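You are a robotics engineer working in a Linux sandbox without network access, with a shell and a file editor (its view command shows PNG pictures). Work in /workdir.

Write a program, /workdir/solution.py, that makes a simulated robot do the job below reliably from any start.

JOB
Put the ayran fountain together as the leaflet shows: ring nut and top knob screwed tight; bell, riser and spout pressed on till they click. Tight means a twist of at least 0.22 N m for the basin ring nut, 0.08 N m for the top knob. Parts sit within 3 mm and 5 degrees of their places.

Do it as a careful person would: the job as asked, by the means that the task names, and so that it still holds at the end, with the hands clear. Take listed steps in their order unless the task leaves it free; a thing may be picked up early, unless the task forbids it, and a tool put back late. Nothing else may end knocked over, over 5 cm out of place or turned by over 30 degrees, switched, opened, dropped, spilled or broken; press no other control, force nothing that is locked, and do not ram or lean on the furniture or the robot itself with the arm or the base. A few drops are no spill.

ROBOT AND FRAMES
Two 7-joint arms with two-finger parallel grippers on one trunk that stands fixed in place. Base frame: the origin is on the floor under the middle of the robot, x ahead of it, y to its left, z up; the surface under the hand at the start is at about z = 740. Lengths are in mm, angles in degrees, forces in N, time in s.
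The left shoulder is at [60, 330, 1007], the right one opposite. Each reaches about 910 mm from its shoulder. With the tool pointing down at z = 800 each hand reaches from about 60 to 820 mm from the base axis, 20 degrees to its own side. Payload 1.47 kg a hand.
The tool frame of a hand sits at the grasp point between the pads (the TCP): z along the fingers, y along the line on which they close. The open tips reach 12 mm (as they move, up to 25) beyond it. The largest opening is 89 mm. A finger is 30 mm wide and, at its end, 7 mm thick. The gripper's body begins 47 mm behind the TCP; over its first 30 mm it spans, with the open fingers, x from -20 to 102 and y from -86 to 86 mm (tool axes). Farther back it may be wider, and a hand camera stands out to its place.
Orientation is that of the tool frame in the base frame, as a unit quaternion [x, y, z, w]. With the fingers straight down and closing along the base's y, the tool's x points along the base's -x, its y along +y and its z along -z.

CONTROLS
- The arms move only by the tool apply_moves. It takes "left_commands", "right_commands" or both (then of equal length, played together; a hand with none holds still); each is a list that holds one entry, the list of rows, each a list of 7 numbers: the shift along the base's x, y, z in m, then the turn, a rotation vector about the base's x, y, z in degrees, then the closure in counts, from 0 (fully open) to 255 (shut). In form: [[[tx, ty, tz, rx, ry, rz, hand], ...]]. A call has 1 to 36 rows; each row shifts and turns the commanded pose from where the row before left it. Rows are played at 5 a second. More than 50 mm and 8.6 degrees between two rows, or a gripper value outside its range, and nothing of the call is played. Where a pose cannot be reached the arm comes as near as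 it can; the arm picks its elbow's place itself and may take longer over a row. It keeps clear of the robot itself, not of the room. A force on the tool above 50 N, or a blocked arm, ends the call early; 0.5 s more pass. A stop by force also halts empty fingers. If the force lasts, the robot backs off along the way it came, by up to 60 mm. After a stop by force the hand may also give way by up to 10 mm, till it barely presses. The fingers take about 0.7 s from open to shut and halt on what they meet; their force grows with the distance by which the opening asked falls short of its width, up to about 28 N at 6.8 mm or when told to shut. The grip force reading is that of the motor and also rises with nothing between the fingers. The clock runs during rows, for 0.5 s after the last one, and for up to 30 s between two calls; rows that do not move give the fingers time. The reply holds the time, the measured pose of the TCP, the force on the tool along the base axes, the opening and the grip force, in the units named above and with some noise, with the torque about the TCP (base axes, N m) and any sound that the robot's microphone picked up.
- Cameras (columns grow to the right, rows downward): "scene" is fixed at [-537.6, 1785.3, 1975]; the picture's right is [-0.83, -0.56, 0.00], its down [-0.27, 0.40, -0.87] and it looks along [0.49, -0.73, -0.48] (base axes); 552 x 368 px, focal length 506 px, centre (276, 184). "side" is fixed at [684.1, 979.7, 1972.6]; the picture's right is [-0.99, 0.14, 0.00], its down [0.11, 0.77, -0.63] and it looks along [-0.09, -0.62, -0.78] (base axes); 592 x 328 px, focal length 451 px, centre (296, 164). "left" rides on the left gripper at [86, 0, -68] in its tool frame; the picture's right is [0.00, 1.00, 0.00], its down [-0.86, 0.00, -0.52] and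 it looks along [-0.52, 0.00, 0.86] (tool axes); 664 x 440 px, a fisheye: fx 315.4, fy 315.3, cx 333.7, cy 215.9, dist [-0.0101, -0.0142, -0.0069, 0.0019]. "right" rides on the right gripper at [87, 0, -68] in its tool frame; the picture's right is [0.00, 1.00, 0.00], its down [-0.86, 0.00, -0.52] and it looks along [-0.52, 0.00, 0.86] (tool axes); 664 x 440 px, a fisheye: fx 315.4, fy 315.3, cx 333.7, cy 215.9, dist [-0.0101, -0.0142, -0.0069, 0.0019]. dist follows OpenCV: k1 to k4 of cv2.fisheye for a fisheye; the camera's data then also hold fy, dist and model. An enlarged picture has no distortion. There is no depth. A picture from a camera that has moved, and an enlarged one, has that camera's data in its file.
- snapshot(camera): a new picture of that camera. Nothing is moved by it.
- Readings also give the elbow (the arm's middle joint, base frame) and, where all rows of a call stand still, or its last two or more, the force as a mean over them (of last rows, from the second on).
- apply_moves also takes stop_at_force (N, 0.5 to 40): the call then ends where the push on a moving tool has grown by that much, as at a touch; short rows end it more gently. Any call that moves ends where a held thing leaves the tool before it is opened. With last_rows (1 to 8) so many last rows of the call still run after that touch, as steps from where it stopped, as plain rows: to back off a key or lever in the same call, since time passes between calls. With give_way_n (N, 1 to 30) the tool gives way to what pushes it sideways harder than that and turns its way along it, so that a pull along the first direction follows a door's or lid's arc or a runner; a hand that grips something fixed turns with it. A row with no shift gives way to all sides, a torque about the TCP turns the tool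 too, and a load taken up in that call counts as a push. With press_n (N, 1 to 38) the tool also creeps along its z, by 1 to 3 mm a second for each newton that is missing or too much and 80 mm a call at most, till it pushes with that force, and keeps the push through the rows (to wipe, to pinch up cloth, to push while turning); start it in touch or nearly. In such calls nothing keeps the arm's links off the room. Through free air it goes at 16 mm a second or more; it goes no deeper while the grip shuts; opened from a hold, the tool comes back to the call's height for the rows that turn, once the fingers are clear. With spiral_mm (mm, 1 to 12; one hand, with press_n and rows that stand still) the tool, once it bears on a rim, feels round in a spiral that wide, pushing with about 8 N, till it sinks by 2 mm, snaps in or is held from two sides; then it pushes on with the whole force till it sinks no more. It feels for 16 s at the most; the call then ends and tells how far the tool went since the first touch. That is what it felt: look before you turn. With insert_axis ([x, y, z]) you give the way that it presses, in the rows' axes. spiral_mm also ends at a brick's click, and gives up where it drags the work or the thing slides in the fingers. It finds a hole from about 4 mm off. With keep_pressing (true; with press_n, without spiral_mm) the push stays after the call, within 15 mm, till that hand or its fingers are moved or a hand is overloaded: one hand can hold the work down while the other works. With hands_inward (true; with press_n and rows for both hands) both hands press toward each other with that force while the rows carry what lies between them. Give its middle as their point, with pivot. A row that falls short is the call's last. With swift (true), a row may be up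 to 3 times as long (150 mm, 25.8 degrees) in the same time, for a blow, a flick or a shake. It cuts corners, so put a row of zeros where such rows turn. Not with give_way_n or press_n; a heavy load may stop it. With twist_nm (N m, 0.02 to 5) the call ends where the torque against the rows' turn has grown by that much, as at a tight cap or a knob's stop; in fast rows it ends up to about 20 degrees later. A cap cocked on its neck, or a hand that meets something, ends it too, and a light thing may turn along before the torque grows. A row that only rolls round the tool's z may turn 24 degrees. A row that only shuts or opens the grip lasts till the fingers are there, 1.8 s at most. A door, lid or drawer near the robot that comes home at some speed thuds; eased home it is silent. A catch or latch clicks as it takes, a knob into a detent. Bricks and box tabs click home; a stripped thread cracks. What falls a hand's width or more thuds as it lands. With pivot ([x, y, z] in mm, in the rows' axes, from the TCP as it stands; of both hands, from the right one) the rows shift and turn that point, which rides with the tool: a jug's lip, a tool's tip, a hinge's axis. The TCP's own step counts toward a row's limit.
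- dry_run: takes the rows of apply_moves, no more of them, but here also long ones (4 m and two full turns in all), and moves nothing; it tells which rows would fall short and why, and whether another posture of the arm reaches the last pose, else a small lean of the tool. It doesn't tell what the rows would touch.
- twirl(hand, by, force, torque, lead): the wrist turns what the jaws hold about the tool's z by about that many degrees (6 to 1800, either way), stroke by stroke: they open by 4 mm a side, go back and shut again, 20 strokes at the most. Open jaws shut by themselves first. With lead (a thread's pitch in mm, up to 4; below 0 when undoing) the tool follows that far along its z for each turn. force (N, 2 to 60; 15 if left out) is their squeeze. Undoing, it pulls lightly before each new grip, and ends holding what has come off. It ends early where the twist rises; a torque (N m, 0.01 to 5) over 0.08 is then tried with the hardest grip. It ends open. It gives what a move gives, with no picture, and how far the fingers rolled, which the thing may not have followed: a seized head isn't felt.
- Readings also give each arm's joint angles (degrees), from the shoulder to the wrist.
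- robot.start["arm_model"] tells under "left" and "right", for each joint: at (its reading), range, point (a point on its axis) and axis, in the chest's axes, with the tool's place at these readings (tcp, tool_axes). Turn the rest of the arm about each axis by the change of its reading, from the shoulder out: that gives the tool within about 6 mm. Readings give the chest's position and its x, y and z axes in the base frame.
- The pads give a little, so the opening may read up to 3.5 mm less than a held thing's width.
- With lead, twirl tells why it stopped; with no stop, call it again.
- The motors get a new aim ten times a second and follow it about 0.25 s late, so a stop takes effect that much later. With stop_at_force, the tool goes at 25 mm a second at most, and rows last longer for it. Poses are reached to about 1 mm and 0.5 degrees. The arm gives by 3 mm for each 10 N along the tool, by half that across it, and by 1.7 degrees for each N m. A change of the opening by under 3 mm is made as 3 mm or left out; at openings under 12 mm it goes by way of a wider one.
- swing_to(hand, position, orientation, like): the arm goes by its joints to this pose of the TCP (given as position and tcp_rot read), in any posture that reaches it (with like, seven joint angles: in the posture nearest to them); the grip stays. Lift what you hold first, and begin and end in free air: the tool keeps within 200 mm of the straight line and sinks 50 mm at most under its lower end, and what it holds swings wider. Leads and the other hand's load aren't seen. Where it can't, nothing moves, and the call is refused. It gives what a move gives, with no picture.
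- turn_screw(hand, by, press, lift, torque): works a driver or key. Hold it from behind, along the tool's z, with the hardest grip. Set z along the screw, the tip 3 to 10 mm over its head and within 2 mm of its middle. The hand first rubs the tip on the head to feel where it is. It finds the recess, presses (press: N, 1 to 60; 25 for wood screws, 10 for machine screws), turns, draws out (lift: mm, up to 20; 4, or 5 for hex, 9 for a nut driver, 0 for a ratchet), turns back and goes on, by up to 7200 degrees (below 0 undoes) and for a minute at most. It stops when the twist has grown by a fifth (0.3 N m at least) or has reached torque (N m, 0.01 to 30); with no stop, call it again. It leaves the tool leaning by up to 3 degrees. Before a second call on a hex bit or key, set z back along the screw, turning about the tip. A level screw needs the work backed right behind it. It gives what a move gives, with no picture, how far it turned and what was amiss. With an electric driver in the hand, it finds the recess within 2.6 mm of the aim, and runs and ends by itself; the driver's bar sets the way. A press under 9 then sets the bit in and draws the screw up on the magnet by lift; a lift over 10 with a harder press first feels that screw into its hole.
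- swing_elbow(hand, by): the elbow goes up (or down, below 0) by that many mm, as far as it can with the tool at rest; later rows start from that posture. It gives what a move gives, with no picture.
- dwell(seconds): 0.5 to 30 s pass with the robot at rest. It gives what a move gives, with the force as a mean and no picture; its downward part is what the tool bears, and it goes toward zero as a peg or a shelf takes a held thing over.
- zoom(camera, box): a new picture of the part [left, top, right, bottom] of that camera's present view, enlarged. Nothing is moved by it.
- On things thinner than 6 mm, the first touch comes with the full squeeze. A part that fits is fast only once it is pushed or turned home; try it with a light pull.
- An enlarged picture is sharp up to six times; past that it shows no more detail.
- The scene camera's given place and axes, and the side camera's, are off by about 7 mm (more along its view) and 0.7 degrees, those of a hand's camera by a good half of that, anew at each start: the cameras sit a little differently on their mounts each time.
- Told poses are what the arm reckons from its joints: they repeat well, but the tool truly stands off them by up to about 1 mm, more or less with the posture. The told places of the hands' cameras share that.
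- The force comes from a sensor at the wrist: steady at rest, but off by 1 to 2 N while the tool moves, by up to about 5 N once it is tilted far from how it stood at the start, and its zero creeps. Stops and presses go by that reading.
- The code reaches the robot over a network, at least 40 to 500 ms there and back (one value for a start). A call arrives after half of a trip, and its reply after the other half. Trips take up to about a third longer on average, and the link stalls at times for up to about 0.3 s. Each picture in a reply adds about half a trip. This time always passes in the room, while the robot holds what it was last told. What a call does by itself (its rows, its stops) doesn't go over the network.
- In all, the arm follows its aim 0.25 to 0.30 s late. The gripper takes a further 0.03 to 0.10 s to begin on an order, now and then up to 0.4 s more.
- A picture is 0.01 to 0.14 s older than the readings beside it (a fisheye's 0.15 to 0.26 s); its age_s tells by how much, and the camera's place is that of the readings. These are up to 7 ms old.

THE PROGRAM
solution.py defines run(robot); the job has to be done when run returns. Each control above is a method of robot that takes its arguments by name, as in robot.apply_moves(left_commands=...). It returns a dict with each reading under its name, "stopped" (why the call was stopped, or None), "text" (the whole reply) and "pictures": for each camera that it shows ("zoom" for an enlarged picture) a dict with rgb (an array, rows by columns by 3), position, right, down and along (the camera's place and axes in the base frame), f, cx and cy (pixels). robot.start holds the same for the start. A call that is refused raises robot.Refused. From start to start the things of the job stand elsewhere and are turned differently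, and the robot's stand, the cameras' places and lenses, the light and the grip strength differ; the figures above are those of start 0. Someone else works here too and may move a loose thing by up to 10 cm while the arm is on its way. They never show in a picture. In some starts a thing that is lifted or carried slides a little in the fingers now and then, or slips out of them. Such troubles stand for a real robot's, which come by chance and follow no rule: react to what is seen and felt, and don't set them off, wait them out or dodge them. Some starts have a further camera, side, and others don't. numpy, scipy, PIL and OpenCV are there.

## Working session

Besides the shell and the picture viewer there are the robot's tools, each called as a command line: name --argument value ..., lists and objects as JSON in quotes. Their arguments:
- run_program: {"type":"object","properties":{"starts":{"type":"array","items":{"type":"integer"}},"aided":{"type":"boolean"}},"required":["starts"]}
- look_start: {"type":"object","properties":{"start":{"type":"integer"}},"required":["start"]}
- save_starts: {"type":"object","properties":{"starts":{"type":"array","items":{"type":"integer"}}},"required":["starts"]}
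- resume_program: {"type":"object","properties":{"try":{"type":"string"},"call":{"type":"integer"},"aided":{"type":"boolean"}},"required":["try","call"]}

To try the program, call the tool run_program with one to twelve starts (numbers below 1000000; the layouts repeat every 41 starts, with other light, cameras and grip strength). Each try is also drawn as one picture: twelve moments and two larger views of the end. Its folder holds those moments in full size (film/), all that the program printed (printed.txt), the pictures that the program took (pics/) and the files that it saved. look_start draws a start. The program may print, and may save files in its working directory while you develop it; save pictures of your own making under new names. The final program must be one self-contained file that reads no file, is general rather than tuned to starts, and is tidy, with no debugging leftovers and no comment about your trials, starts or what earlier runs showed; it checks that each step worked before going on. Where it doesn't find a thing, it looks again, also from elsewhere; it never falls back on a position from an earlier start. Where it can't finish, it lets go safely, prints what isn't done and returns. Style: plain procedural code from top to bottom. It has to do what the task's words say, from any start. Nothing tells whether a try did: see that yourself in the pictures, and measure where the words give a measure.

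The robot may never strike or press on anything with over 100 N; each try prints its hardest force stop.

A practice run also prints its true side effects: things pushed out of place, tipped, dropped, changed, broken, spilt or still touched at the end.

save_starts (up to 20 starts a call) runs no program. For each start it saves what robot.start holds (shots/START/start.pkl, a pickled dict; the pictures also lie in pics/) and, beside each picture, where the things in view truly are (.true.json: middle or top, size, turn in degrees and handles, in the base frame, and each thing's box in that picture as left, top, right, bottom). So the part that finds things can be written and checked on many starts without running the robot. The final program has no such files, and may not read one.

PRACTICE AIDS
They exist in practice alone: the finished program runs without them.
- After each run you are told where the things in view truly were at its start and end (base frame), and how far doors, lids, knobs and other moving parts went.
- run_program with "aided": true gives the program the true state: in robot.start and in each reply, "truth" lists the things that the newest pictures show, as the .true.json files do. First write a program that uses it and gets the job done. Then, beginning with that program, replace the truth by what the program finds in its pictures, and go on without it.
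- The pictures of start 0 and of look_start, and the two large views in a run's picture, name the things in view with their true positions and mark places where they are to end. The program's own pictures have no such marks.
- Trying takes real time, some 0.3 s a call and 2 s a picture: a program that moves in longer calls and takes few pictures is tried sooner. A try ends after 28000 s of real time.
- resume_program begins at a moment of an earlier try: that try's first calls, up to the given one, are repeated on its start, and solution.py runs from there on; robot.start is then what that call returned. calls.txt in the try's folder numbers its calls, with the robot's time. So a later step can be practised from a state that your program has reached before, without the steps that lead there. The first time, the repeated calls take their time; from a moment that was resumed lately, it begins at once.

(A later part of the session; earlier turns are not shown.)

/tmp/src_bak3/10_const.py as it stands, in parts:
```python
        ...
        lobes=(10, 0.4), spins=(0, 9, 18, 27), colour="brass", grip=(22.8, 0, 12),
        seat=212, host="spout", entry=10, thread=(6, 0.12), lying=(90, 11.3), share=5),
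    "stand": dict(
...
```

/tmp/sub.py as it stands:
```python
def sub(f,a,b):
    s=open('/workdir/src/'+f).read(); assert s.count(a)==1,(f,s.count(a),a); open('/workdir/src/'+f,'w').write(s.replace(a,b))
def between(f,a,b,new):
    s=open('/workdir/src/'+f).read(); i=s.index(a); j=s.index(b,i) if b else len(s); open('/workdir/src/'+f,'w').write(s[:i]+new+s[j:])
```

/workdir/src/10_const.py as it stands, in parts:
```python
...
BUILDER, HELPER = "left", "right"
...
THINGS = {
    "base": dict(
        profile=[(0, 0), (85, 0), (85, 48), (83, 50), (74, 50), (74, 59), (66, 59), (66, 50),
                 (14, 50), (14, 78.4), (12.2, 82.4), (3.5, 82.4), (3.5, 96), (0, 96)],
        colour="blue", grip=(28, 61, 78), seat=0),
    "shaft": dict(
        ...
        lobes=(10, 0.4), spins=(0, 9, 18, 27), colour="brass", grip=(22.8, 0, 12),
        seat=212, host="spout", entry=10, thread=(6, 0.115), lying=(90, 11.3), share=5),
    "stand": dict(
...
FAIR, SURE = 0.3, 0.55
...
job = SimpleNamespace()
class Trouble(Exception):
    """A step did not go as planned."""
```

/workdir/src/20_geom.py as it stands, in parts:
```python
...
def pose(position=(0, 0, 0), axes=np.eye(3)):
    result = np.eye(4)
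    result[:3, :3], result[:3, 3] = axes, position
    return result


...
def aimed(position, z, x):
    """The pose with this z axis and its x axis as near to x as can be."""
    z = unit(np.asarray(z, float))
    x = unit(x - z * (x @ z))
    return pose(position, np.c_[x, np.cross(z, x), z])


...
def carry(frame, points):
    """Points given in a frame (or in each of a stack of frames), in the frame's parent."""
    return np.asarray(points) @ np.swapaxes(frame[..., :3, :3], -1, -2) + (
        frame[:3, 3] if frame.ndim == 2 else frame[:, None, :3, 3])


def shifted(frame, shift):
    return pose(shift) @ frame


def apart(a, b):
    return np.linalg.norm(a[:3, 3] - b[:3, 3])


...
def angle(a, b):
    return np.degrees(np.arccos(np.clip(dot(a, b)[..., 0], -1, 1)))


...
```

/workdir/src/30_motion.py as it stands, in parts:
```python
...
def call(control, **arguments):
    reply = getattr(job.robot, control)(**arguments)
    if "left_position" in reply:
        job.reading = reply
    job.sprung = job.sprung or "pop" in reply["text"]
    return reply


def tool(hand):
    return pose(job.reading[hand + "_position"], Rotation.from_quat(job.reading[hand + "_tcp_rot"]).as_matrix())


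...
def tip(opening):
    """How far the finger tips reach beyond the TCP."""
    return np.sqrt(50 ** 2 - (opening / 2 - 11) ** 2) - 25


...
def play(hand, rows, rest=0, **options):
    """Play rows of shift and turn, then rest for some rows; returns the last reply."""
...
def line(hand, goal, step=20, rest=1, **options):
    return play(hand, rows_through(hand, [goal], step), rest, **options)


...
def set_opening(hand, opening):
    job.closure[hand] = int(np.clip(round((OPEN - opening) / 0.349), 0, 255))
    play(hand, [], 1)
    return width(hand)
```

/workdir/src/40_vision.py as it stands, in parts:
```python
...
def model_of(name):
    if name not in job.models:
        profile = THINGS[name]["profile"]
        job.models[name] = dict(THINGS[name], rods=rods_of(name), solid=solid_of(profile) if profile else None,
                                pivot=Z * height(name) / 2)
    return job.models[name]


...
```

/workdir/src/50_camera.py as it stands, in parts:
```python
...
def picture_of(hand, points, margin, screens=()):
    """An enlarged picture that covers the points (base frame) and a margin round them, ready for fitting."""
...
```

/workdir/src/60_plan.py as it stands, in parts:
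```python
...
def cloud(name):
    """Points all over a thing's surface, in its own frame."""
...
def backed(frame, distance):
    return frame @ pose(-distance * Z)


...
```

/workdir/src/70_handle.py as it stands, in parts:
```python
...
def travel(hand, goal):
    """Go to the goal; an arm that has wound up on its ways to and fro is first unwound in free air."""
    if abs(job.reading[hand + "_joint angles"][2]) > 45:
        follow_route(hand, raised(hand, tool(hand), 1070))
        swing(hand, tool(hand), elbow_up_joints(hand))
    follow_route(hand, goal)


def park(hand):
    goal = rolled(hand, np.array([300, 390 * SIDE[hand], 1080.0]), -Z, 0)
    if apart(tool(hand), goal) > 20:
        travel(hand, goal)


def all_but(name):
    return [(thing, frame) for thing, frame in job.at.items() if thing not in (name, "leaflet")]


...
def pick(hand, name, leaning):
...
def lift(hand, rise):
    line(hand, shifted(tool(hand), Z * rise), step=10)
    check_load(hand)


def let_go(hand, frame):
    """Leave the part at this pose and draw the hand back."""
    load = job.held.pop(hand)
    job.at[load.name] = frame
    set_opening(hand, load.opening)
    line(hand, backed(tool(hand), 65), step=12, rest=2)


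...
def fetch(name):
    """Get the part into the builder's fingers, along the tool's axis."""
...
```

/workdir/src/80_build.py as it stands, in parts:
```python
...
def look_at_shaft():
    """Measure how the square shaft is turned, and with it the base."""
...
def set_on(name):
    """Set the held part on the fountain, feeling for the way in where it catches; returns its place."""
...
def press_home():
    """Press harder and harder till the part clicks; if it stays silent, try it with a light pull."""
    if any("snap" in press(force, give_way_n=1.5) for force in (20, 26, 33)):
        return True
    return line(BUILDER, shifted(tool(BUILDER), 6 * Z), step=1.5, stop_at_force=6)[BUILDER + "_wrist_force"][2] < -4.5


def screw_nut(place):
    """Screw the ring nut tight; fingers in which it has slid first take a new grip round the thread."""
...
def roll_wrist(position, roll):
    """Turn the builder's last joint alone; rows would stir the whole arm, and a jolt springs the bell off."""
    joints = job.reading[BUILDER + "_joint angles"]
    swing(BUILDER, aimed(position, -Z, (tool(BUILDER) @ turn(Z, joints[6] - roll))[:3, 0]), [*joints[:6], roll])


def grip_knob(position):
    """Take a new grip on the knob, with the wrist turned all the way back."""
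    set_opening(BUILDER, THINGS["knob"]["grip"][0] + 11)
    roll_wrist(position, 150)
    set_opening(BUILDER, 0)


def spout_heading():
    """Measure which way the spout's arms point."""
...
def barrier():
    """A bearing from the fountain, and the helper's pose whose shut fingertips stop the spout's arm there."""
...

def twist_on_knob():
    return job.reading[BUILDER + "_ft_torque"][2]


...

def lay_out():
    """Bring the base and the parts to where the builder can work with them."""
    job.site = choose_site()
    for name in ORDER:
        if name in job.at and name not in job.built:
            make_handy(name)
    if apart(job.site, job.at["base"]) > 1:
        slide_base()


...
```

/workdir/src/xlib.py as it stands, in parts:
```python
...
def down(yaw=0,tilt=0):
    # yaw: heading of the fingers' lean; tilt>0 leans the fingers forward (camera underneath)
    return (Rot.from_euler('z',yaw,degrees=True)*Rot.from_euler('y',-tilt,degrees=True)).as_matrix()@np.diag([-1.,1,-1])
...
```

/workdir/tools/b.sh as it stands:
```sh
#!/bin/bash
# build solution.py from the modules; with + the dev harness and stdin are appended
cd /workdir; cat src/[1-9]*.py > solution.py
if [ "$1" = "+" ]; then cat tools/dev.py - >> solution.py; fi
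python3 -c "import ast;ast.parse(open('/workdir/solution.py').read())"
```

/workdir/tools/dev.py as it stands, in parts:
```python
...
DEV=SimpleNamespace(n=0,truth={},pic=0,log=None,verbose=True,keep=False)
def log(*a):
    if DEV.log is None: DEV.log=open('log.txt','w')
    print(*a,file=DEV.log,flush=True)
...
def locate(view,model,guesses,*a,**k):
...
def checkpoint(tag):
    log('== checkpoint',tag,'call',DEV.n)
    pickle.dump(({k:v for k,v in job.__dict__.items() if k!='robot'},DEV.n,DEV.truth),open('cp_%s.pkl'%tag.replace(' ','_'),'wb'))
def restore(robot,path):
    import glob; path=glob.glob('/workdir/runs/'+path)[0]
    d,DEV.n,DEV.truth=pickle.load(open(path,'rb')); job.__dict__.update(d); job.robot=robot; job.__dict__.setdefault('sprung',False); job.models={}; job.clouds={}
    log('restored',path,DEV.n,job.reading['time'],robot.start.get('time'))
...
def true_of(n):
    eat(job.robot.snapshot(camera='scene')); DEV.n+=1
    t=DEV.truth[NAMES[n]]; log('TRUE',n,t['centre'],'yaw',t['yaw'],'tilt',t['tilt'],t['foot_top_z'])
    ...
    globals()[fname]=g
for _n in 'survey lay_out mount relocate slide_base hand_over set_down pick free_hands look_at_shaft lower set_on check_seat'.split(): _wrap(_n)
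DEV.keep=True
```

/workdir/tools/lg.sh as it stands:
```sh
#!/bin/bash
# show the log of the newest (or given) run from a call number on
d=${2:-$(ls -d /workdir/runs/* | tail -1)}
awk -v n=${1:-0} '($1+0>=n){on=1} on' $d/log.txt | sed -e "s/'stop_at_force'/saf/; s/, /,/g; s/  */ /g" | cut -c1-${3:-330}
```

View /workdir/runs/034_start0/film.png

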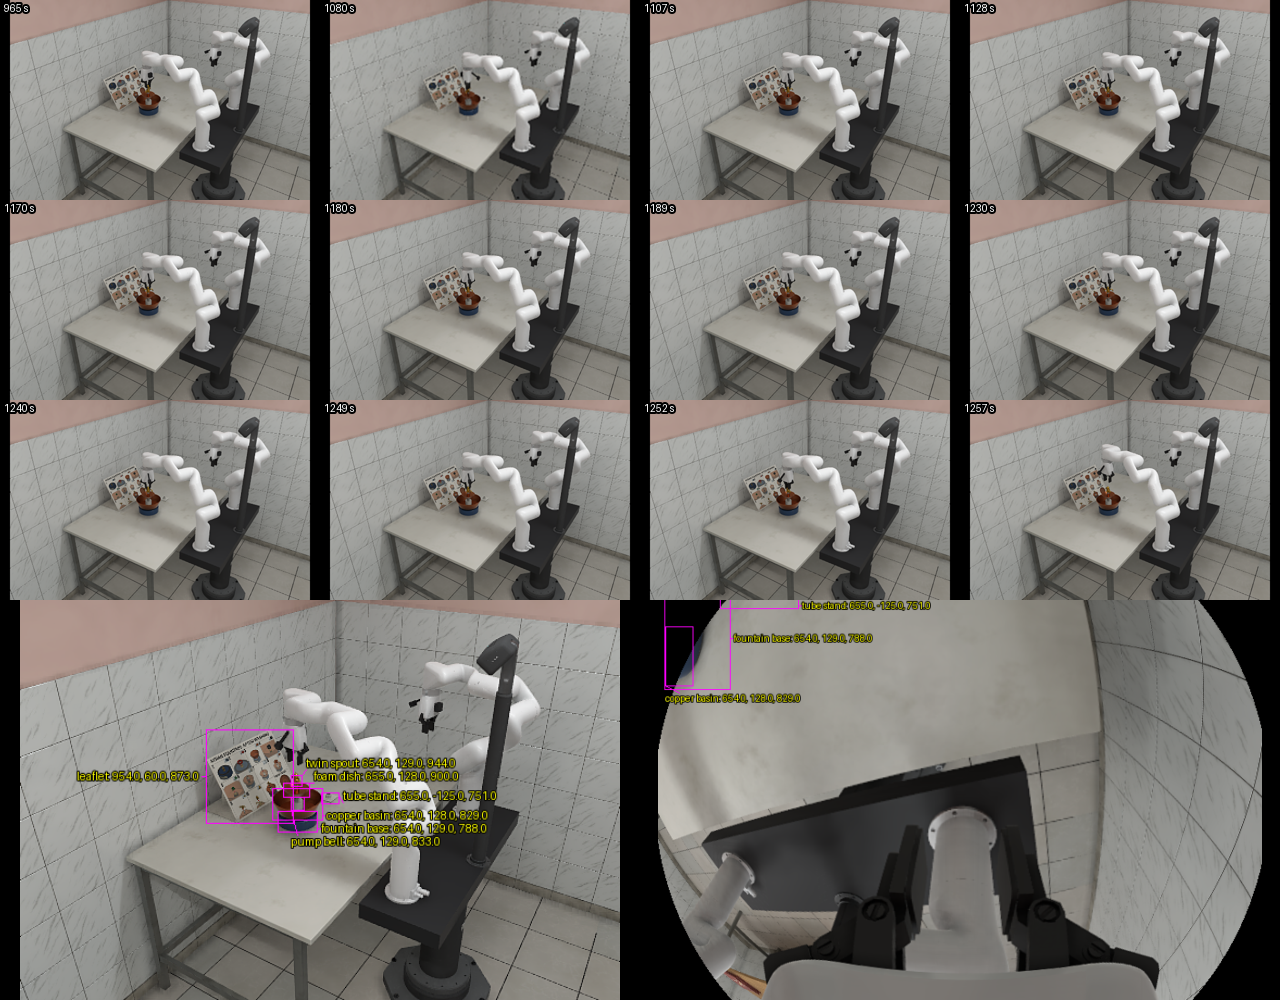

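```bash
cd /workdir; for r in 028 031 032; do echo == $r; sed -n '/^DEV.keep=True/,$p' runs/${r}_start0/solution.py; done; echo; sed -e "s/'stop_at_force'/saf/; s/, /,/g; s/  */ /g; s/ E \[[^]]*\]//" runs/031_start0/log.txt | cut -c1-250 | head -40;  sed -e "s/'stop_at_force'/saf/; s/, /,/g; s/  */ /g; s/ E \[[^]]*\]//" runs/032_start0/log.txt | cut -c1-250 | sed -n 8,25p
```

```text
== 028
DEV.keep=True
def run(robot):
    restore(robot,'024_start0/cp_mount_knob_326.pkl')
    mount('knob')
    free_hands()
== 031
DEV.keep=True
def run(robot):
    restore(robot,'024_start0/cp_mount_knob_326.pkl')
    H=BUILDER
    sp=job.at['spout']@turn(Z,12)
    true_of('spout')
    g=aimed(carry(sp,Z*(12.2+tip(28))),-Z,tool(H)[:3,0])
    g=pose(g[:3,3])@turn(Z,12)@pose(axes=g[:3,:3])
    line(H,backed(g,30),rest=2); settle(H,backed(g,30))
    line(H,g,step=5,rest=2,stop_at_force=5); settle(H,g)
    set_opening(H,0); play(H,[],4)
    log('pull')
    for k in range(2): play(H,[[0,0,0.0008,0,0,0]],4)
    play(H,[[0,0,-0.0016,0,0,0]],4)
    log('twist')
    for k in range(14):
        r=play(H,[[0,0,0,0,0,-1.5]],4)
        if 'pop' in r['text'] or abs(r['left_ft_torque'][2])>0.3: break
    true_of('spout'); true_of('bell')
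    set_opening(H,40); play(H,[],3); set_opening(H,0); play(H,[],3)
    log('pull')
    for k in range(2): play(H,[[0,0,0.0008,0,0,0]],4)
    play(H,[[0,0,-0.0016,0,0,0]],4)
    log('side')
    for k in range(10):
        r=play(H,[[0,0.0005,0,0,0,0]],4)
        if 'pop' in r['text']: break
    true_of('spout'); true_of('bell')
    set_opening(H,40); play(H,[[0,-0.0005*(k+1),0,0,0,0]],3); set_opening(H,0); play(H,[],3)
    log('pull')
    for k in range(12):
        r=play(H,[[0,0,0.0008,0,0,0]],4)
        if 'pop' in r['text']: break
    true_of('spout'); true_of('bell')
== 032
DEV.keep=True
def run(robot):
    restore(robot,'024_start0/cp_mount_knob_326.pkl')
    H=BUILDER
    sp=job.at['spout']@turn(Z,12)
    g=aimed(carry(sp,Z*(12.2+tip(28))),-Z,tool(H)[:3,0])
    g=pose(g[:3,3])@turn(Z,12)@pose(axes=g[:3,:3])
    line(H,backed(g,30),rest=2)
    line(H,g,step=5,rest=2,stop_at_force=5); settle(H,g)
    set_opening(H,0); play(H,[],4)
    D=[0,0,-1]
    for f in (10,20,30):
        log('press',f)
        play(H,[],8,press_n=f,give_way_n=1.5,insert_axis=D)
        for k in range(2): r=play(H,[[0,0,0,0,0,-1.5]]*2,4,press_n=f,insert_axis=D)
    true_of('spout'); true_of('bell')
    log('side with 20')
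    for k in range(12):
        r=play(H,[[0,0.0006,0,0,0,0]],4,press_n=20,insert_axis=D)
        if 'pop' in r['text'] or abs(r['left_wrist_force'][1])>14: break
    true_of('spout'); true_of('bell')
    log('back')
    play(H,[[0,-0.0006*(k+1),0,0,0,0]],4,press_n=20,insert_axis=D)
    for f in (18,24,30):
        r=play(H,[],8,press_n=f,give_way_n=1.5,insert_axis=D)
        if 'snap' in r['text']: break
    set_opening(H,40); play(H,[],3); settle(H,g); set_opening(H,0); play(H,[],3)
    log('side x without')
    for k in range(12):
        r=play(H,[[0.0003,0,0,0,0,0]],4)
        if 'pop' in r['text']: break
    play(H,[[-0.0003*(k+1),0,0,0,0,0]],4)
    for f in (18,24,30):
        r=play(H,[],8,press_n=f,give_way_n=1.5,insert_axis=D)
        if 'snap' in r['text']: break
    true_of('spout'); true_of('bell')

restored /workdir/runs/024_start0/cp_mount_knob_326.pkl 326 863.5 863.8
TRUE spout [654.0,129.0,944.0] yaw 97.0 tilt 0 [926.0,962.0]
328 t866 apply l 4 [654.8,128.1,993.1] F [-0.7,-0.2,0.2] T [0.03,-0.12,0.01] w 44.7 g 0.1 J [48,41,-48,67,29,84,-81] | 
329 t867 apply l 3 [654.7,128.2,993.0] F [-0.7,-0.2,0.1] T [0.04,-0.12,0.01] w 44.7 g 0.1 J [48,41,-48,67,29,84,-81] | 
330 t869 apply l 3 [654.9,129.6,992.9] F [-0.4,-0.2,0.4] T [0.05,-0.08,0.02] w 44.7 g 0.2 J [48,41,-48,67,29,84,-81] | 
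331 t870 apply l 3 [654.1,129.3,993.1] F [-0.2,0.3,0.1] T [-0.02,-0.06,0.01] w 44.7 g 0.1 J [48,40,-48,67,29,84,-81] | 
332 t872 apply l 3 [655.6,129.1,993.0] F [-0.2,-0.1,-0.6] T [0.02,-0.05,0.01] w 44.7 g 0.1 J [47,41,-48,66,29,85,-81] | 
333 t873 apply l 3 [654.6,128.3,993.2] F [-0.3,-0.1,-0.2] T [0.03,-0.08,0.01] w 44.7 g 0.1 J [48,40,-48,68,30,84,-81] | 
334 t876 apply l {saf: 5} 9 [654.4,129.2,963.5] F [0.0,-0.1,-0.5] T [0.04,-0.03,0.01] w 44.7 g 0.0 J [50,41,-50,72,31,79,-82] | 
335 t877 apply l 3 [654.7,129.5,962.5] F [-0.3,-0.2,-0.2] T [0.04,-0.07,0.02] w 44.7 g 0.1 J [50,42,-50,72,31,80,-83] | 
336 t879 apply l 3 [655.1,128.6,963.7] F [-0.6,-0.1,0.0] T [0.03,-0.12,0.01] w 44.7 g 0.0 J [50,42,-50,72,31,80,-82] | 
337 t880 apply l 3 [653.9,129.1,962.8] F [-0.3,-0.4,-0.2] T [0.07,-0.07,0.01] w 44.7 g 0.1 J [50,41,-50,72,31,80,-82] | 
338 t882 apply l 3 [655.0,129.4,963.5] F [-0.4,0.2,-0.3] T [-0.01,-0.09,0.01] w 44.7 g 0.0 J [50,42,-50,72,31,80,-82] | 
339 t883 apply l 3 [655.1,129.3,962.2] F [-0.1,0.0,-0.3] T [0.01,-0.04,0.01] w 44.7 g 0.1 J [50,42,-50,72,31,80,-83] | 
340 t884 apply l 1 [654.3,128.6,962.5] F [0.1,-0.7,0.1] T [0.05,-0.1,0.01] w 27.9 g 27.9 J [50,41,-50,72,31,80,-82] | 
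341 t886 apply l 4 [654.3,128.6,962.5] F [0.0,-0.7,-0.3] T [0.05,-0.08,0.01] w 27.9 g 28.1 J [50,41,-50,72,31,80,-82] | 
pull
342 t888 apply l 5 [654.3,128.6,962.5] F [0.0,-0.7,-0.2] T [0.04,-0.08,0.01] w 27.9 g 27.6 J [50,41,-50,72,31,80,-82] | 
343 t890 apply l 5 [654.4,128.5,962.5] F [-0.2,-0.4,-3.2] T [0.02,-0.08,0.01] w 27.9 g 27.7 J [50,41,-50,72,31,80,-82] | 
344 t892 apply l 5 [654.5,128.5,962.5] F [-0.6,-0.6,-0.3] T [0.08,-0.03,0.01] w 27.9 g 28.2 J [50,41,-49,72,31,80,-82] | 
twist
345 t894 apply l 5 [654.4,128.5,962.5] F [-0.3,-0.8,-0.1] T [0.11,-0.06,0.05] w 27.9 g 27.7 J [50,41,-49,72,31,80,-84] | 
346 t895 apply l 5 [654.4,128.5,962.5] F [0.0,-0.2,-0.2] T [0.05,-0.03,0.05] w 27.9 g 28.0 J [50,41,-49,72,30,80,-85] | 
347 t897 apply l 5 [654.4,128.5,962.5] F [-0.4,0.1,-0.4] T [0.01,-0.09,0.05] w 27.9 g 27.6 J [49,41,-48,72,30,80,-86] | 
348 t899 apply l 5 [654.4,128.5,962.5] F [-0.6,0.1,0.1] T [0.02,-0.11,0.04] w 27.9 g 27.8 J [49,41,-48,72,30,80,-88] | 
349 t901 apply l 5 [654.4,128.5,962.5] F [-0.3,-0.2,-0.5] T [0.04,-0.06,0.05] w 27.9 g 28.0 J [49,41,-48,72,30,80,-89] | 
350 t903 apply l 5 [654.4,128.5,962.5] F [-0.4,-0.1,-0.3] T [0.03,-0.09,0.04] w 27.9 g 27.5 J [49,41,-48,72,29,79,-90] | 
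351 t905 apply l 5 [654.4,128.5,962.5] F [-0.6,-0.2,-0.4] T [0.03,-0.12,0.04] w 27.9 g 28.0 J [49,41,-47,72,29,79,-92] | 
352 t906 apply l 5 [654.4,128.5,962.5] F [-0.2,-0.3,-0.3] T [0.06,-0.05,0.05] w 27.9 g 28.2 J [49,40,-47,72,29,79,-93] | 
353 t908 apply l 5 [654.4,128.5,962.4] F [-0.4,-0.1,-0.4] T [0.02,-0.08,0.05] w 27.9 g 28.5 J [48,40,-47,72,29,79,-94] | 
354 t910 apply l 5 [654.4,128.5,962.4] F [-0.5,-0.2,-0.2] T [0.04,-0.08,0.04] w 27.9 g 28.6 J [48,40,-46,72,28,79,-96] | 
355 t912 apply l 5 [654.4,128.5,962.4] F [-0.5,-0.3,-0.1] T [0.05,-0.09,0.04] w 27.9 g 27.3 J [48,40,-46,72,28,79,-97] | 
356 t914 apply l 5 [654.4,128.5,962.4] F [-0.2,-0.4,-0.4] T [0.08,-0.05,0.05] w 27.9 g 28.0 J [48,40,-46,72,28,79,-99] | 
357 t916 apply l 5 [654.4,128.5,962.4] F [-0.5,-0.3,-0.2] T [0.08,-0.1,0.05] w 27.9 g 28.1 J [48,40,-45,72,28,79,-100] | 
358 t918 apply l 5 [654.4,128.5,962.4] F [-0.6,-0.2,-0.2] T [0.06,-0.11,0.04] w 27.9 g 27.6 J [48,40,-45,72,27,79,-102] | 
TRUE spout [654.0,129.0,944.0] yaw 77.0 tilt 0 [926.0,962.0]
TRUE bell [654.0,129.0,833.0] yaw -84.0 tilt 0 [802.0,863.0]
361 t920 apply l 1 [654.4,128.4,962.5] F [-0.2,0.1,-0.1] T [0.0,-0.06,0.01] w 40.3 g 0.0 J [48,40,-45,72,27,79,-102] | 
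362 t921 apply l 3 [654.4,128.5,962.4] F [0.0,-0.1,-0.1] T [0.03,-0.03,0.01] w 40.3 g 0.0 J [48,40,-45,72,27,79,-102] | 
363 t923 apply l 1 [654.4,128.5,962.5] F [-0.5,-0.3,-0.2] T [0.05,-0.08,0.01] w 27.9 g 28.2 J [48,40,-45,72,27,79,-102] | 
333 t876 apply l 3 [654.3,129.2,963.2] F [-0.4,-0.5,-0.1] T [0.08,-0.09,0.01] w 44.7 g 0.0 J [50,42,-50,72,31,80,-82] | 
334 t877 apply l 1 [654.7,128.1,963.5] F [-2.0,-0.7,-0.3] T [0.03,-0.12,0.0] w 27.9 g 28.4 J [50,42,-50,71,31,81,-82] | 
335 t879 apply l 4 [654.7,128.1,963.5] F [-2.3,-0.8,-0.3] T [0.01,-0.15,-0.01] w 27.9 g 28.3 J [50,42,-50,71,31,81,-82] | 
press 10
336 t881 apply l {'press_n': 10,'give_way_n': 1.5,'insert_axis': [0,0,-1]} 8 [654.5,128.3,963.5] F [-0.8,-1.3,10.2] T [0.05,-0.12,0.01] w 27.9 g 27.9 J [50,42,-50,71,31,80,-82] | 
337 t883 apply l {'press_n': 10,'insert_axis': [0,0,-1]} 6 [654.6,128.2,963.5] F [-1.3,-0.7,9.9] T [0.11,-0.09,0.05] w 27.9 g 28.1 J [49,42,-49,71,30,80,-85] | 
338 t885 apply l {'press_n': 10,'insert_axis': [0,0,-1]} 6 [654.7,128.1,963.5] F [-1.7,-0.1,9.7] T [0.02,-0.14,0.05] w 27.9 g 27.9 J [49,41,-48,71,30,80,-87] | 
press 20
339 t888 apply l {'press_n': 20,'give_way_n': 1.5,'insert_axis': [0,0,-1]} 8 [654.3,128.3,962.8] F [-1.3,-1.1,20.1] T [0.12,0.04,0.03] w 27.9 g 27.9 J [49,41,-48,72,30,80,-87] | 
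340 t890 apply l {'press_n': 20,'insert_axis': [0,0,-1]} 6 [654.3,128.1,962.8] F [-1.2,-1.0,19.6] T [-0.01,0.01,0.05] w 27.9 g 28.4 J [49,41,-48,72,29,80,-90] | 
341 t892 apply l {'press_n': 20,'insert_axis': [0,0,-1]} 6 [654.1,128.2,962.7] F [-1.8,-0.5,19.8] T [0.09,0.1,0.04] w 27.9 g 28.1 J [49,40,-47,72,29,79,-93] | 
press 30
342 t894 apply l {'press_n': 30,'give_way_n': 1.5,'insert_axis': [0,0,-1]} 8 [654.3,128.1,962.7] F [-1.6,-0.6,29.5] T [0.06,-0.08,0.03] w 27.9 g 28.4 J [48,41,-47,72,28,79,-93] | 
343 t896 apply l {'press_n': 30,'insert_axis': [0,0,-1]} 6 [654.3,128.0,962.6] F [-1.8,-0.7,30.7] T [0.08,0.01,0.05] w 27.9 g 27.7 J [48,40,-46,72,28,79,-95] | 
344 t898 apply l {'press_n': 30,'insert_axis': [0,0,-1]} 6 [654.2,128.0,962.6] F [-1.5,-0.5,29.2] T [0.05,-0.06,0.05] w 27.9 g 28.1 J [48,40,-46,72,27,79,-98] | 
TRUE spout [654.0,129.0,943.0] yaw 80.0 tilt 0 [925.0,961.0]
TRUE bell [654.0,129.0,832.0] yaw -84.0 tilt 0 [802.0,863.0]
side with 20
```

```bash
cd /workdir
tools/b.sh + <<'E'
def J7(): return job.reading['left_joint angles'][6]
def run(robot):
    restore(robot,'029_start0/cp_on_*.pkl'); place=job.place
    position = carry(place, Z * (6.5 + tip(THINGS["knob"]["grip"][0])))
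    for _ in range(8):
        grip_knob(position); roll_wrist(position - 0.8 * Z, -150)
    grip_knob(position); true_of('knob'); true_of('spout'); checkpoint('seated_%d'%DEV.n)
    log('A slow swings')
    for k in range(8): roll_wrist(position,J7()-2)
    true_of('knob')
    for k in range(3): roll_wrist(position,J7()-8)
    true_of('knob')
    log('B rows')
    for step,n,tw in ((1,12,0.07),(2,8,0.07),(2,8,0.12),(4,5,0.07),(4,5,0.12),(4,5,0.2),(8,3,0.12),(8,3,0.2)):
        j=J7(); play(BUILDER,[[0,0,0,0,0,-step]]*n,2,twist_nm=tw); log('  step',step,'tw',tw,'hand',round(J7()-j,1)); true_of('knob')
        roll_wrist(position,J7())
    log('C')
    bearing, stop = barrier()
    for _ in range(12):
        grip_knob(position)
        ahead = (spout_heading() - bearing - 20) % 180 + 20
        log('ahead',ahead)
        if ahead < 50: break
        roll_wrist(position, max(-150,150 - 3*(ahead - 35)))
    checkpoint('ahead_%d'%DEV.n)
    set_opening(HELPER, 0)
    travel(HELPER, backed(stop, 80))
    line(HELPER, backed(stop, 25), rest=2)
    line(HELPER, stop, step=4, rest=2, stop_at_force=3)
    call("dwell", seconds=1)
    for cam in ('left','right'): call('snapshot',camera=cam)
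    true_of('knob'); true_of('spout'); checkpoint('stop_%d'%DEV.n)
    roll=150; hits=0
    for k in range(60):
        roll-=1 if hits or k>0.5*(ahead-15) else 2
        roll_wrist(position,roll); log('   helper F',job.reading['right_wrist_force'],'J7',J7())
        if twist_on_knob()>0.07:
            hits+=1; call('dwell',seconds=1); true_of('knob'); true_of('spout')
        if twist_on_knob()>0.22 or hits>7 or job.sprung: break
    for cam in ('left','right'): call('snapshot',camera=cam)
    set_opening(BUILDER, 33); true_of('knob'); true_of('spout')
    line(HELPER, backed(stop, 80), step=8)
    park(HELPER)
E
```

```text
(no output)
```

resume_program --try "029_start0" --call 375 --aided true

```text
start 0: the program ran to its end; ended at 1242 s after 154 calls; force stops 0; side effects: none; picture: runs/035_start0/film.png
truly, at the start (base frame, mm): fountain base middle [687.0, 117.0, 788.0], turned 91.0 degrees; basin gasket middle [430.0, -79.0, 744.0], turned -171.0 degrees; copper basin middle [588.0, 370.0, 770.0], turned -16.0 degrees; pump impeller middle [331.0, 254.0, 749.0], turned -152.0 degrees; foam dish middle [613.0, -281.0, 756.0], turned 1.0 degrees; basin ring nut middle [446.0, 58.0, 748.0], turned 100.0 degrees; pump bell middle [564.0, -170.0, 770.0], turned -60.0 degrees; riser tube middle [579.0, -55.0, 753.0], turned 21.0 degrees; twin spout middle [830.0, -232.0, 754.0], turned 92.0 degrees; top knob middle [538.0, -386.0, 751.0], turned 99.0 degrees; tube stand middle [655.0, -125.0, 751.0], turned -90.0 degrees
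truly, at the end (base frame, mm): fountain base middle [654.0, 129.0, 788.0], turned 86.0 degrees; copper basin middle [654.0, 128.0, 829.0], turned -52.0 degrees; foam dish middle [654.0, 129.0, 900.0], turned -46.0 degrees; pump bell middle [654.0, 129.0, 833.0], turned -130.0 degrees; riser tube middle [654.0, 129.0, 894.0], turned 66.0 degrees; twin spout middle [654.0, 129.0, 944.0], turned -96.0 degrees; top knob middle [654.0, 129.0, 966.0], turned 69.0 degrees; leaflet middle [954.0, 60.0, 873.0], turned -93.0 degrees; tube stand middle [655.0, -125.0, 751.0], turned -90.0 degrees
```

```bash
cd /workdir; tools/lg.sh 407 "" 260 | sed "s/ E \[[^]]*\]//; s/{'to': [^}]*}//; s/ tilt 0.*//; s/TRUE //" | awk '/helper F/{printf " hF%s",$3; next} /^(knob|spout)/{printf " <%s %s>",$1,$4; next} {printf "\n%s",$0}' | sed 's/ w 22\.[0-9] g [0-9.]* J \[[-0-9]*,[-0-9]*,[-0-9]*,[-0-9]*,[-0-9]*,[-0-9]*,/ J7[/'
```

```text
407 t1096 swing l  [654.5,128.6,983.1] F [-0.7,-0.1,-0.1] T [0.02,-0.14,0.04] J7[-150] | 
408 t1097 apply l 1 [654.5,128.6,983.1] F [-0.9,-0.3,-0.3] T [0.07,-0.17,0.0] w 33.6 g 0.0 J [26,32,-10,70,6,78,-150] | 
409 t1104 swing l  [654.3,128.9,983.3] F [-0.8,0.0,0.0] T [0.02,-0.17,0.01] w 33.6 g 0.1 J [27,33,-13,70,7,78,149] | 
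410 t1105 apply l 1 [654.2,128.8,983.7] F [-1.2,-0.3,0.0] T [-0.01,-0.16,0.03] J7[149] |  <knob -147.0> <spout 49.0>
== checkpoint seated_412 call 412
A slow swings
413 t1107 swing l  [654.2,128.8,983.7] F [-0.7,0.0,-0.2] T [-0.02,-0.09,0.05] J7[148] | 
414 t1108 swing l  [654.1,128.8,983.7] F [-0.8,-0.2,0.2] T [0.02,-0.11,0.05] J7[146] | 
415 t1109 swing l  [654.1,128.8,983.7] F [-0.8,-0.3,-0.3] T [0.04,-0.13,0.05] J7[144] | 
416 t1110 swing l  [654.1,128.8,983.7] F [-0.7,-0.2,-0.4] T [0.01,-0.11,0.06] J7[142] | 
417 t1111 swing l  [654.1,128.8,983.7] F [-1.1,-0.2,-0.2] T [0.01,-0.17,0.05] J7[140] | 
418 t1112 swing l  [654.1,128.8,983.7] F [-0.7,-0.2,-0.2] T [0.05,-0.11,0.06] J7[139] | 
419 t1113 swing l  [654.3,128.8,983.7] F [-0.4,0.0,-0.2] T [0.16,-0.24,0.07] J7[137] | 
420 t1114 swing l  [654.2,128.8,983.7] F [-1.2,-0.2,-0.3] T [0.05,-0.18,0.06] J7[135] |  <knob -162.0>
422 t1116 swing l  [654.2,128.8,983.7] F [-1.1,0.0,0.1] T [0.01,-0.15,0.06] J7[127] | 
423 t1117 swing l  [654.2,128.9,983.7] F [-1.0,-0.1,-0.2] T [0.04,-0.16,0.05] J7[120] | 
424 t1118 swing l  [654.2,128.9,983.7] F [-0.4,-0.5,-0.1] T [0.08,-0.08,0.06] J7[112] |  <knob -180.0>
B rows
426 t1121 apply l {'twist_nm': 0.07} 14 [654.2,128.9,983.7] F [-0.6,-0.3,-0.3] T [0.06,-0.13,-0.03] J7[108] | stopped in row 6 (left hand): the torque grew by the amount asked
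 step 1 tw 0.07 hand -4.0 <knob 176.0>
428 t1122 swing l  [654.2,129.0,983.7] F [-0.5,-0.2,-0.3] T [0.04,-0.12,-0.03] J7[108] | 
429 t1124 apply l {'twist_nm': 0.07} 10 [654.2,128.9,983.7] F [-0.5,-0.1,-0.5] T [0.03,-0.11,-0.02] J7[107] | stopped in row 3 (left hand): the torque grew by the amount asked
 step 2 tw 0.07 hand -1.1 <knob 175.0>
431 t1125 swing l  [654.2,128.9,983.7] F [-0.6,0.0,-0.5] T [0.0,-0.13,-0.02] J7[107] | 
432 t1126 apply l {'twist_nm': 0.12} 10 [654.2,128.8,983.7] F [-0.8,0.1,0.0] T [0.0,-0.17,-0.02] J7[105] | stopped in row 3 (left hand): the torque grew by the amount asked
 step 2 tw 0.12 hand -1.5 <knob 173.0>
434 t1128 swing l  [654.2,128.9,983.7] F [-0.5,-0.1,0.1] T [0.01,-0.11,-0.02] J7[105] | 
435 t1129 apply l {'twist_nm': 0.07} 7 [654.2,128.8,983.7] F [-0.4,-0.4,-0.1] T [0.06,-0.09,-0.03] J7[104] | stopped in row 2 (left hand): the torque grew by the amount asked
 step 4 tw 0.07 hand -1.1 <knob 172.0>
437 t1130 swing l  [654.2,128.8,983.7] F [-0.6,-0.5,-0.2] T [0.05,-0.12,-0.02] J7[104] | 
438 t1132 apply l {'twist_nm': 0.12} 7 [654.2,128.9,983.7] F [-0.8,0.0,0.0] T [0.04,-0.17,-0.02] J7[102] | stopped in row 3 (left hand): the torque grew by the amount asked
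 step 4 tw 0.12 hand -1.9 <knob 171.0>
440 t1133 swing l  [654.2,128.9,983.7] F [-0.7,0.0,0.0] T [0.05,-0.15,-0.02] J7[102] | 
441 t1135 apply l {'twist_nm': 0.2} 7 [654.3,129.1,983.7] F [-0.8,-0.4,-0.2] T [0.06,-0.16,-0.03] J7[95] | stopped in row 3 (left hand): the torque grew by the amount asked
 step 4 tw 0.2 hand -6.8 <knob 164.0>
443 t1136 swing l  [654.3,129.1,983.7] F [-0.7,-0.4,-0.1] T [0.05,-0.14,-0.02] J7[95] | 
444 t1137 apply l {'twist_nm': 0.12} 5 [654.4,129.6,983.8] F [-0.7,0.1,-0.1] T [0.06,-0.18,-0.03] J7[94] | stopped in row 2 (left hand): the torque grew by the amount asked
 step 8 tw 0.12 hand -1.5 <knob 167.0>
446 t1139 swing l  [654.4,129.6,983.8] F [-0.8,0.3,-0.2] T [0.05,-0.18,-0.02] J7[94] | 
447 t1141 apply l {'twist_nm': 0.2} 5 [654.6,129.3,983.8] F [-0.7,-0.2,-0.3] T [0.06,-0.18,0.04] J7[71] | 
 step 8 tw 0.2 hand -22.8 <knob 154.0>
449 t1142 swing l  [654.6,129.3,983.8] F [-0.5,-0.3,-0.4] T [0.07,-0.17,0.03] J7[71] | 
C
450 t1144 apply l 1 [654.6,129.3,983.8] F [-0.9,-0.2,-0.2] T [0.04,-0.18,0.01] w 33.6 g 0.1 J [19,32,0,70,0,78,71] | 
451 t1146 swing l  [654.8,128.9,983.2] F [-0.8,0.1,0.1] T [0.0,-0.15,0.01] w 33.6 g 0.0 J [20,32,-2,70,1,78,149] | 
452 t1148 apply l 1 [654.6,128.8,983.5] F [-1.5,-0.3,0.1] T [0.01,-0.17,0.02] J7[149] | 
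453 FIT spout_heading ['spout'] 0.64 at [654.7 128.6 925.8] moved [ 0.2 -0.3 -0.2] [ 0. 0. -4.7]
ahead 88.79415129876605
454 t1153 swing l  [654.5,128.5,983.5] F [-0.6,0.2,-0.4] T [0.0,-0.13,0.05] J7[-11] | 
455 t1154 apply l 1 [654.6,128.6,983.5] F [-0.5,0.0,-0.4] T [0.01,-0.09,0.01] w 34.0 g 0.1 J [20,32,-2,70,1,78,-11] | 
456 t1158 swing l  [654.7,128.6,983.4] F [-1.0,0.1,-0.4] T [-0.01,-0.18,0.01] w 34.0 g 0.1 J [20,32,-2,70,1,78,150] | 
457 t1159 apply l 1 [654.7,128.5,983.4] F [-1.2,-0.1,-0.5] T [0.02,-0.2,0.02] J7[150] | 
458 FIT spout_heading ['spout'] 0.78 at [654.7 128.5 925.9] moved [ 0.2 -0.4 -0.1] [ 0. 0. 53.1]
ahead 51.921549549363824
459 t1162 swing l  [654.5,128.9,983.4] F [-1.0,0.0,-0.3] T [0.03,-0.17,0.06] J7[100] | 
460 t1163 apply l 1 [654.4,128.9,983.4] F [-0.5,0.0,-0.6] T [0.02,-0.11,0.02] w 33.6 g 0.0 J [19,32,0,70,0,78,100] | 
461 t1165 swing l  [654.7,129.0,983.5] F [-0.5,-0.1,-0.3] T [0.03,-0.12,0.0] w 33.6 g 0.1 J [20,32,-2,70,1,78,150] | 
462 t1167 apply l 1 [654.6,128.8,983.6] F [-1.3,-0.6,-0.4] T [0.04,-0.16,0.01] J7[150] | 
463 FIT spout_heading ['spout'] 0.51 at [654.8 128.4 925.7] moved [ 0.4 -0.5 -0.3] [ 0. 0. 78.2]
ahead 40.09674899329747
== checkpoint ahead_463 call 463
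464 t1169 apply r 1 [299.7,-390.0,1080.9] F [-0.2,0.5,-0.4] T [-0.09,-0.04,-0.02] w 0.0 g 22.9 J [-24,-46,6,135,4,90,-6] | 
465 t1174 apply r 22 [617.7,5.4,973.3] F [-1.0,1.4,0.0] T [-0.11,-0.03,-0.2] w 0.0 g 22.6 J [0,24,19,106,85,51,1] | 
466 t1176 apply r 5 [626.3,55.4,954.2] F [-1.0,1.8,-0.3] T [-0.09,-0.05,-0.2] w 0.0 g 22.6 J [4,31,21,100,86,46,0] | 
467 t1179 apply r {saf: 3} 9 [630.5,78.6,945.3] F [-0.8,0.7,-0.3] T [-0.07,-0.04,-0.16] w 0.0 g 22.5 J [7,34,22,97,86,44,1] | 
468 t1181 dwell r {'seconds': 1} [630.3,78.9,945.5] F [-0.8,1.2,0.1] T [-0.11,-0.04,-0.17] w 0.0 g 23.1 J [7,34,21,97,86,43,1] |  <knob 101.0> <spout -63.0>
== checkpoint stop_472 call 472
473 t1183 swing l  [654.5,128.8,983.6] F [-1.1,-0.7,-0.4] T [0.07,-0.17,0.05] J7[148] |  hF[-0.9,1.3,0.2]
474 t1184 swing l  [654.5,128.8,983.6] F [-1.2,-0.4,-0.3] T [0.01,-0.18,0.05] J7[146] |  hF[-0.8,1.2,0.0]
475 t1185 swing l  [654.4,128.8,983.6] F [-0.7,-0.7,-0.4] T [0.08,-0.11,0.06] J7[144] |  hF[-0.8,1.3,-0.1]
476 t1186 swing l  [654.4,128.7,983.6] F [-0.8,-0.6,-0.6] T [0.1,-0.14,0.06] J7[142] |  hF[-0.8,1.0,0.2]
477 t1188 swing l  [654.4,128.7,983.6] F [-0.9,0.0,-0.1] T [0.03,-0.17,0.05] J7[140] |  hF[-1.0,1.4,0.1]
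478 t1189 swing l  [654.4,128.7,983.6] F [-1.0,-0.3,-0.2] T [0.06,-0.17,0.06] J7[138] |  hF[-0.8,1.4,0.2]
479 t1190 swing l  [654.4,128.7,983.6] F [-0.9,-0.2,-0.4] T [0.04,-0.15,0.06] J7[136] |  hF[-1.0,1.3,0.0]
480 t1191 swing l  [654.4,128.7,983.6] F [-0.7,-0.3,0.2] T [0.04,-0.12,0.05] J7[134] |  hF[-0.8,1.2,0.1]
481 t1192 swing l  [654.4,128.7,983.6] F [-0.9,0.0,-0.2] T [0.01,-0.16,0.05] J7[132] |  hF[-0.9,1.2,0.1]
482 t1193 swing l  [654.4,128.7,983.6] F [-0.6,-0.3,-0.1] T [0.06,-0.11,0.05] J7[130] |  hF[-1.0,1.0,0.2]
483 t1194 swing l  [654.4,128.7,983.6] F [-0.6,-0.2,-0.4] T [0.04,-0.12,0.06] J7[128] |  hF[-0.9,1.3,-0.1]
484 t1195 swing l  [654.4,128.7,983.6] F [-1.0,0.0,-0.5] T [0.0,-0.16,0.07] J7[126] |  hF[-0.7,1.1,0.1]
485 t1196 swing l  [654.4,128.7,983.6] F [-0.8,-0.2,0.0] T [0.02,-0.14,0.05] J7[124] |  hF[-1.0,1.0,0.0]
486 t1197 swing l  [654.4,128.7,983.6] F [-1.1,-0.3,-0.2] T [0.05,-0.19,0.06] J7[123] |  hF[-0.8,1.2,0.2]
487 t1198 swing l  [654.3,128.7,983.6] F [-1.1,-0.2,-0.4] T [0.03,-0.19,0.06] J7[122] |  hF[-1.0,1.1,0.1]
488 t1199 swing l  [654.3,128.7,983.6] F [-1.2,-0.3,-0.3] T [0.07,-0.21,0.06] J7[121] |  hF[-0.8,1.1,0.2]
489 t1200 swing l  [654.3,128.7,983.6] F [-0.7,-0.2,-0.1] T [0.05,-0.13,0.05] J7[120] |  hF[-0.9,1.1,0.2]
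490 t1202 swing l  [654.3,128.7,983.6] F [-0.6,0.0,-0.1] T [0.01,-0.11,0.06] J7[119] |  hF[-0.8,1.2,0.0]
491 t1203 swing l  [654.4,128.7,983.6] F [-0.4,-0.1,-0.4] T [0.04,-0.14,0.08] J7[118] |  hF[-1.6,1.1,0.2]
492 t1204 dwell r {'seconds': 1} [630.1,78.8,945.8] F [-2.0,1.5,0.2] T [-0.13,-0.03,-0.16] w 0.0 g 23.2 J [7,34,21,97,86,43,1] |  <knob 69.0> <spout -96.0>
495 t1206 swing l  [654.5,128.7,983.6] F [0.0,-0.3,-0.2] T [0.04,-0.13,0.13] J7[117] |  hF[-2.6,1.3,0.3]
496 t1208 dwell r {'seconds': 1} [629.9,78.9,945.8] F [-3.2,1.2,0.2] T [-0.11,-0.03,-0.17] w 0.0 g 22.1 J [7,34,21,97,86,43,1] |  <knob 68.0> <spout -97.0>
499 t1210 swing l  [654.6,128.7,983.6] F [0.2,-0.6,0.1] T [0.08,-0.12,0.17] J7[116] |  hF[-4.0,1.0,0.2]
500 t1212 dwell r {'seconds': 1} [629.6,79.0,945.8] F [-3.6,1.2,0.2] T [-0.1,-0.02,-0.13] w 0.0 g 22.7 J [7,34,21,97,86,44,1] |  <knob 67.0> <spout -98.0>
503 t1214 swing l  [654.6,128.8,983.6] F [-0.3,-0.2,0.2] T [0.04,-0.16,0.18] J7[116] |  hF[-4.0,1.1,0.1]
504 t1215 dwell r {'seconds': 1} [629.3,79.2,945.8] F [-4.0,1.1,0.1] T [-0.09,-0.02,-0.13] w 0.0 g 22.6 J [7,34,21,97,86,44,1] |  <knob 67.0> <spout -98.0>
507 t1217 swing l  [654.7,128.9,983.6] F [-0.4,-0.3,-0.1] T [0.07,-0.16,0.19] J7[114] |  hF[-4.3,1.2,0.2]
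508 t1219 dwell r {'seconds': 1} [629.2,79.2,945.8] F [-4.3,1.1,0.2] T [-0.1,-0.02,-0.15] w 0.0 g 22.5 J [7,34,21,97,86,44,1] |  <knob 67.0> <spout -98.0>
511 t1221 swing l  [654.7,128.9,983.6] F [-0.2,-0.4,0.0] T [0.07,-0.12,0.18] J7[114] |  hF[-4.3,0.9,0.4]
512 t1223 dwell r {'seconds': 1} [629.2,79.2,945.8] F [-4.4,1.1,0.3] T [-0.1,-0.02,-0.16] w 0.0 g 22.5 J [7,34,21,97,86,44,1] |  <knob 66.0> <spout -98.0>
515 t1225 swing l  [654.7,129.1,983.6] F [-0.3,-0.2,0.0] T [0.05,-0.13,0.17] J7[112] |  hF[-4.1,1.4,0.3]
516 t1226 dwell r {'seconds': 1} [629.2,79.2,945.8] F [-4.3,1.2,0.3] T [-0.12,-0.02,-0.15] w 0.0 g 22.6 J [7,34,21,97,86,44,1] |  <knob 66.0> <spout -98.0>
519 t1228 swing l  [654.7,129.0,983.6] F [-0.5,0.1,-0.4] T [-0.01,-0.18,0.15] J7[111] |  hF[-4.0,1.2,0.3]
520 t1230 dwell r {'seconds': 1} [629.2,79.3,945.8] F [-4.1,1.2,0.3] T [-0.12,-0.01,-0.13] w 0.0 g 22.7 J [7,34,21,97,86,44,1] |  <knob 67.0> <spout -98.0>
525 t1233 apply l 1 [654.6,129.0,983.7] F [-0.7,-0.2,-0.3] T [0.05,-0.15,0.02] w 32.8 g 0.1 J [16,32,4,70,-2,78,111] |  <knob 69.0> <spout -96.0>
528 t1237 apply r 12 [618.1,4.9,973.9] F [-0.8,1.3,0.3] T [-0.15,-0.02,-0.18] w 0.0 g 23.3 J [0,24,20,107,85,51,1] | 
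529 t1242 apply r 22 [300.2,-390.2,1079.6] F [0.2,0.5,0.1] T [-0.07,0.01,-0.01] w 0.0 g 23.6 J [-23,-46,6,135,4,90,-5] | 
```

```bash
cd /workdir
cat > /tmp/e2.py <<'E'
exec(open('/tmp/sub.py').read())
between('80_build.py','def twist_on_knob():','def lay_out():','''def turn_spout_near(position, bearing):
    """Turn the spout along with the knob till an arm is a little short of the bearing; the pads slip a lot at this."""
    for _ in range(10):
        grip_knob(position)
        ahead = (spout_heading() - bearing - 32) % 180
        if ahead < 30:
            return True
        roll_wrist(position, max(-150, 150 - 3 * (ahead - 12)))
    return False


def tighten_knob(position):
    """Give the knob its last turn while the helper keeps the spout from turning along; tells whether it is tight."""
    bearing, stop = barrier()
    if not turn_spout_near(position, bearing):
        return False
    set_opening(HELPER, 0)
    travel(HELPER, backed(stop, 80))
    line(HELPER, backed(stop, 25), rest=2)
    line(HELPER, stop, step=4, rest=2, stop_at_force=3)
    twist, wanted = 0, THINGS["knob"]["thread"][1]
    for roll in np.arange(147, 60, -1.5):
        roll_wrist(position, roll)
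        twist = max(twist, job.reading[BUILDER + "_ft_torque"][2] - job.idle_twist)
        if twist > wanted:
            break
    set_opening(BUILDER, THINGS["knob"]["grip"][0] + 11)
    line(HELPER, backed(stop, 80), step=8)
    park(HELPER)
    return twist > 0.85 * wanted


def screw_knob(place):
    """Run the knob down its thread stroke by stroke, then tighten it."""
    position = carry(place, Z * (6.5 + tip(THINGS["knob"]["grip"][0])))
    for strokes in (8, 2):
        for _ in range(strokes):
            grip_knob(position)
            roll_wrist(position - 0.8 * Z, -150)
        if tighten_knob(position):
            return True
    return False


def snap_back():
    """Lift the column, which has sprung loose with a pop, and press it home anew."""
    set_opening(BUILDER, 0)
    lift(BUILDER, 8)
    line(BUILDER, shifted(tool(BUILDER), -9 * Z), step=2, rest=2, stop_at_force=6)
    job.sprung = not press_home()
    return not job.sprung


def fasten(name, place):
    """Screw or press the part home if it needs that; tells whether it is fast."""
    if name == "ring nut":
        return screw_nut(place)
    if name == "knob" or "clicks" in THINGS[name]:
        return (screw_knob(place) if name == "knob" else press_home()) and (not job.sprung or snap_back())
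    return True


def sits(name, place):
    """Look at the part that was just let go; it has to sit level and all the way down."""
    view = picture_of(BUILDER, carry(place, cloud(name)), 10, all_but(name))
    guesses = [shifted(place, z * Z) for z in np.arange(-1, THINGS[name]["entry"] + 5)]
    score, found = locate(view, model_of(name), guesses, np.eye(3), 0, (0.3, 0.3, 2, 1.5, 1.5, 3), 0.25)
    if score < FAIR:
        raise Trouble("the %s is not on the fountain" % name)
    if apart(found, place) < 2.8 and angle(found[:3, 2], Z) < 4.5:
        return True
    job.at[name] = pose(found[:3, 3], place[:3, :3])
    return False


def mount(name):
    if name not in job.at:
        raise Trouble("the %s is nowhere to be seen" % name)
    if name == "impeller":
        look_at_shaft()
    fetch(name)
    place = set_on(name)
    for _ in range(3):
        fast = fasten(name, place)
        if name == "knob":
            place = aimed(place[:3, 3], Z, X)
        let_go(BUILDER, place)
        if sits(name, place) and fast:
            job.built.append(name)
            return
        pick(BUILDER, name, False)
        if "thread" not in THINGS[name] and fast:
            lift(BUILDER, THINGS[name]["entry"] + 20)
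            place = set_on(name)
    raise Trouble("the %s will not sit fast in its place" % name)


''')
sub('80_build.py','''        if name == "knob":
            place = aimed(place[:3, 3], Z, X)
''','')
sub('80_build.py','''    roll_wrist(position, 150)
    set_opening(BUILDER, 0)
''','''    roll_wrist(position, 150)
    job.idle_twist = call("dwell", seconds=0.5)[BUILDER + "_ft_torque"][2]
    set_opening(BUILDER, 0)
''')
sub('10_const.py','thread=(6, 0.115)','thread=(6, 0.12)')
E
python3 /tmp/e2.py; sed -i 's/ set_on check_seat/ set_on sits tighten_knob snap_back/' tools/dev.py
tools/b.sh + <<'E'
def run(robot):
    restore(robot,'029_start0/cp_on_*.pkl'); place=job.place
    position = carry(place, Z * (6.5 + tip(THINGS["knob"]["grip"][0])))
    for _ in range(2):
        grip_knob(position); roll_wrist(position - 0.8 * Z, -150)
    grip_knob(position)
    def pop(d):
        for k in range(14):
            play(BUILDER,[[*d,0,0,0,0]],4)
            if job.sprung: break
        true_of('bell'); true_of('knob')
        roll_wrist(position,150)
    def pull():
        log('PULL'); z=tool(BUILDER)
        line(BUILDER, shifted(tool(BUILDER), 6 * Z), step=1.5, stop_at_force=6); true_of('bell')
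        grip_knob(position)
    pop((0,0.0005))
    log('RES',snap_back()); true_of('bell'); true_of('knob'); true_of('spout')
    grip_knob(position); pull()
    if not job.sprung:
        pop((0.0005,0)); pull()
        log('RES',snap_back()); true_of('bell'); true_of('knob'); true_of('spout')
        grip_knob(position); pull()
E
```

```text
(no output)
```

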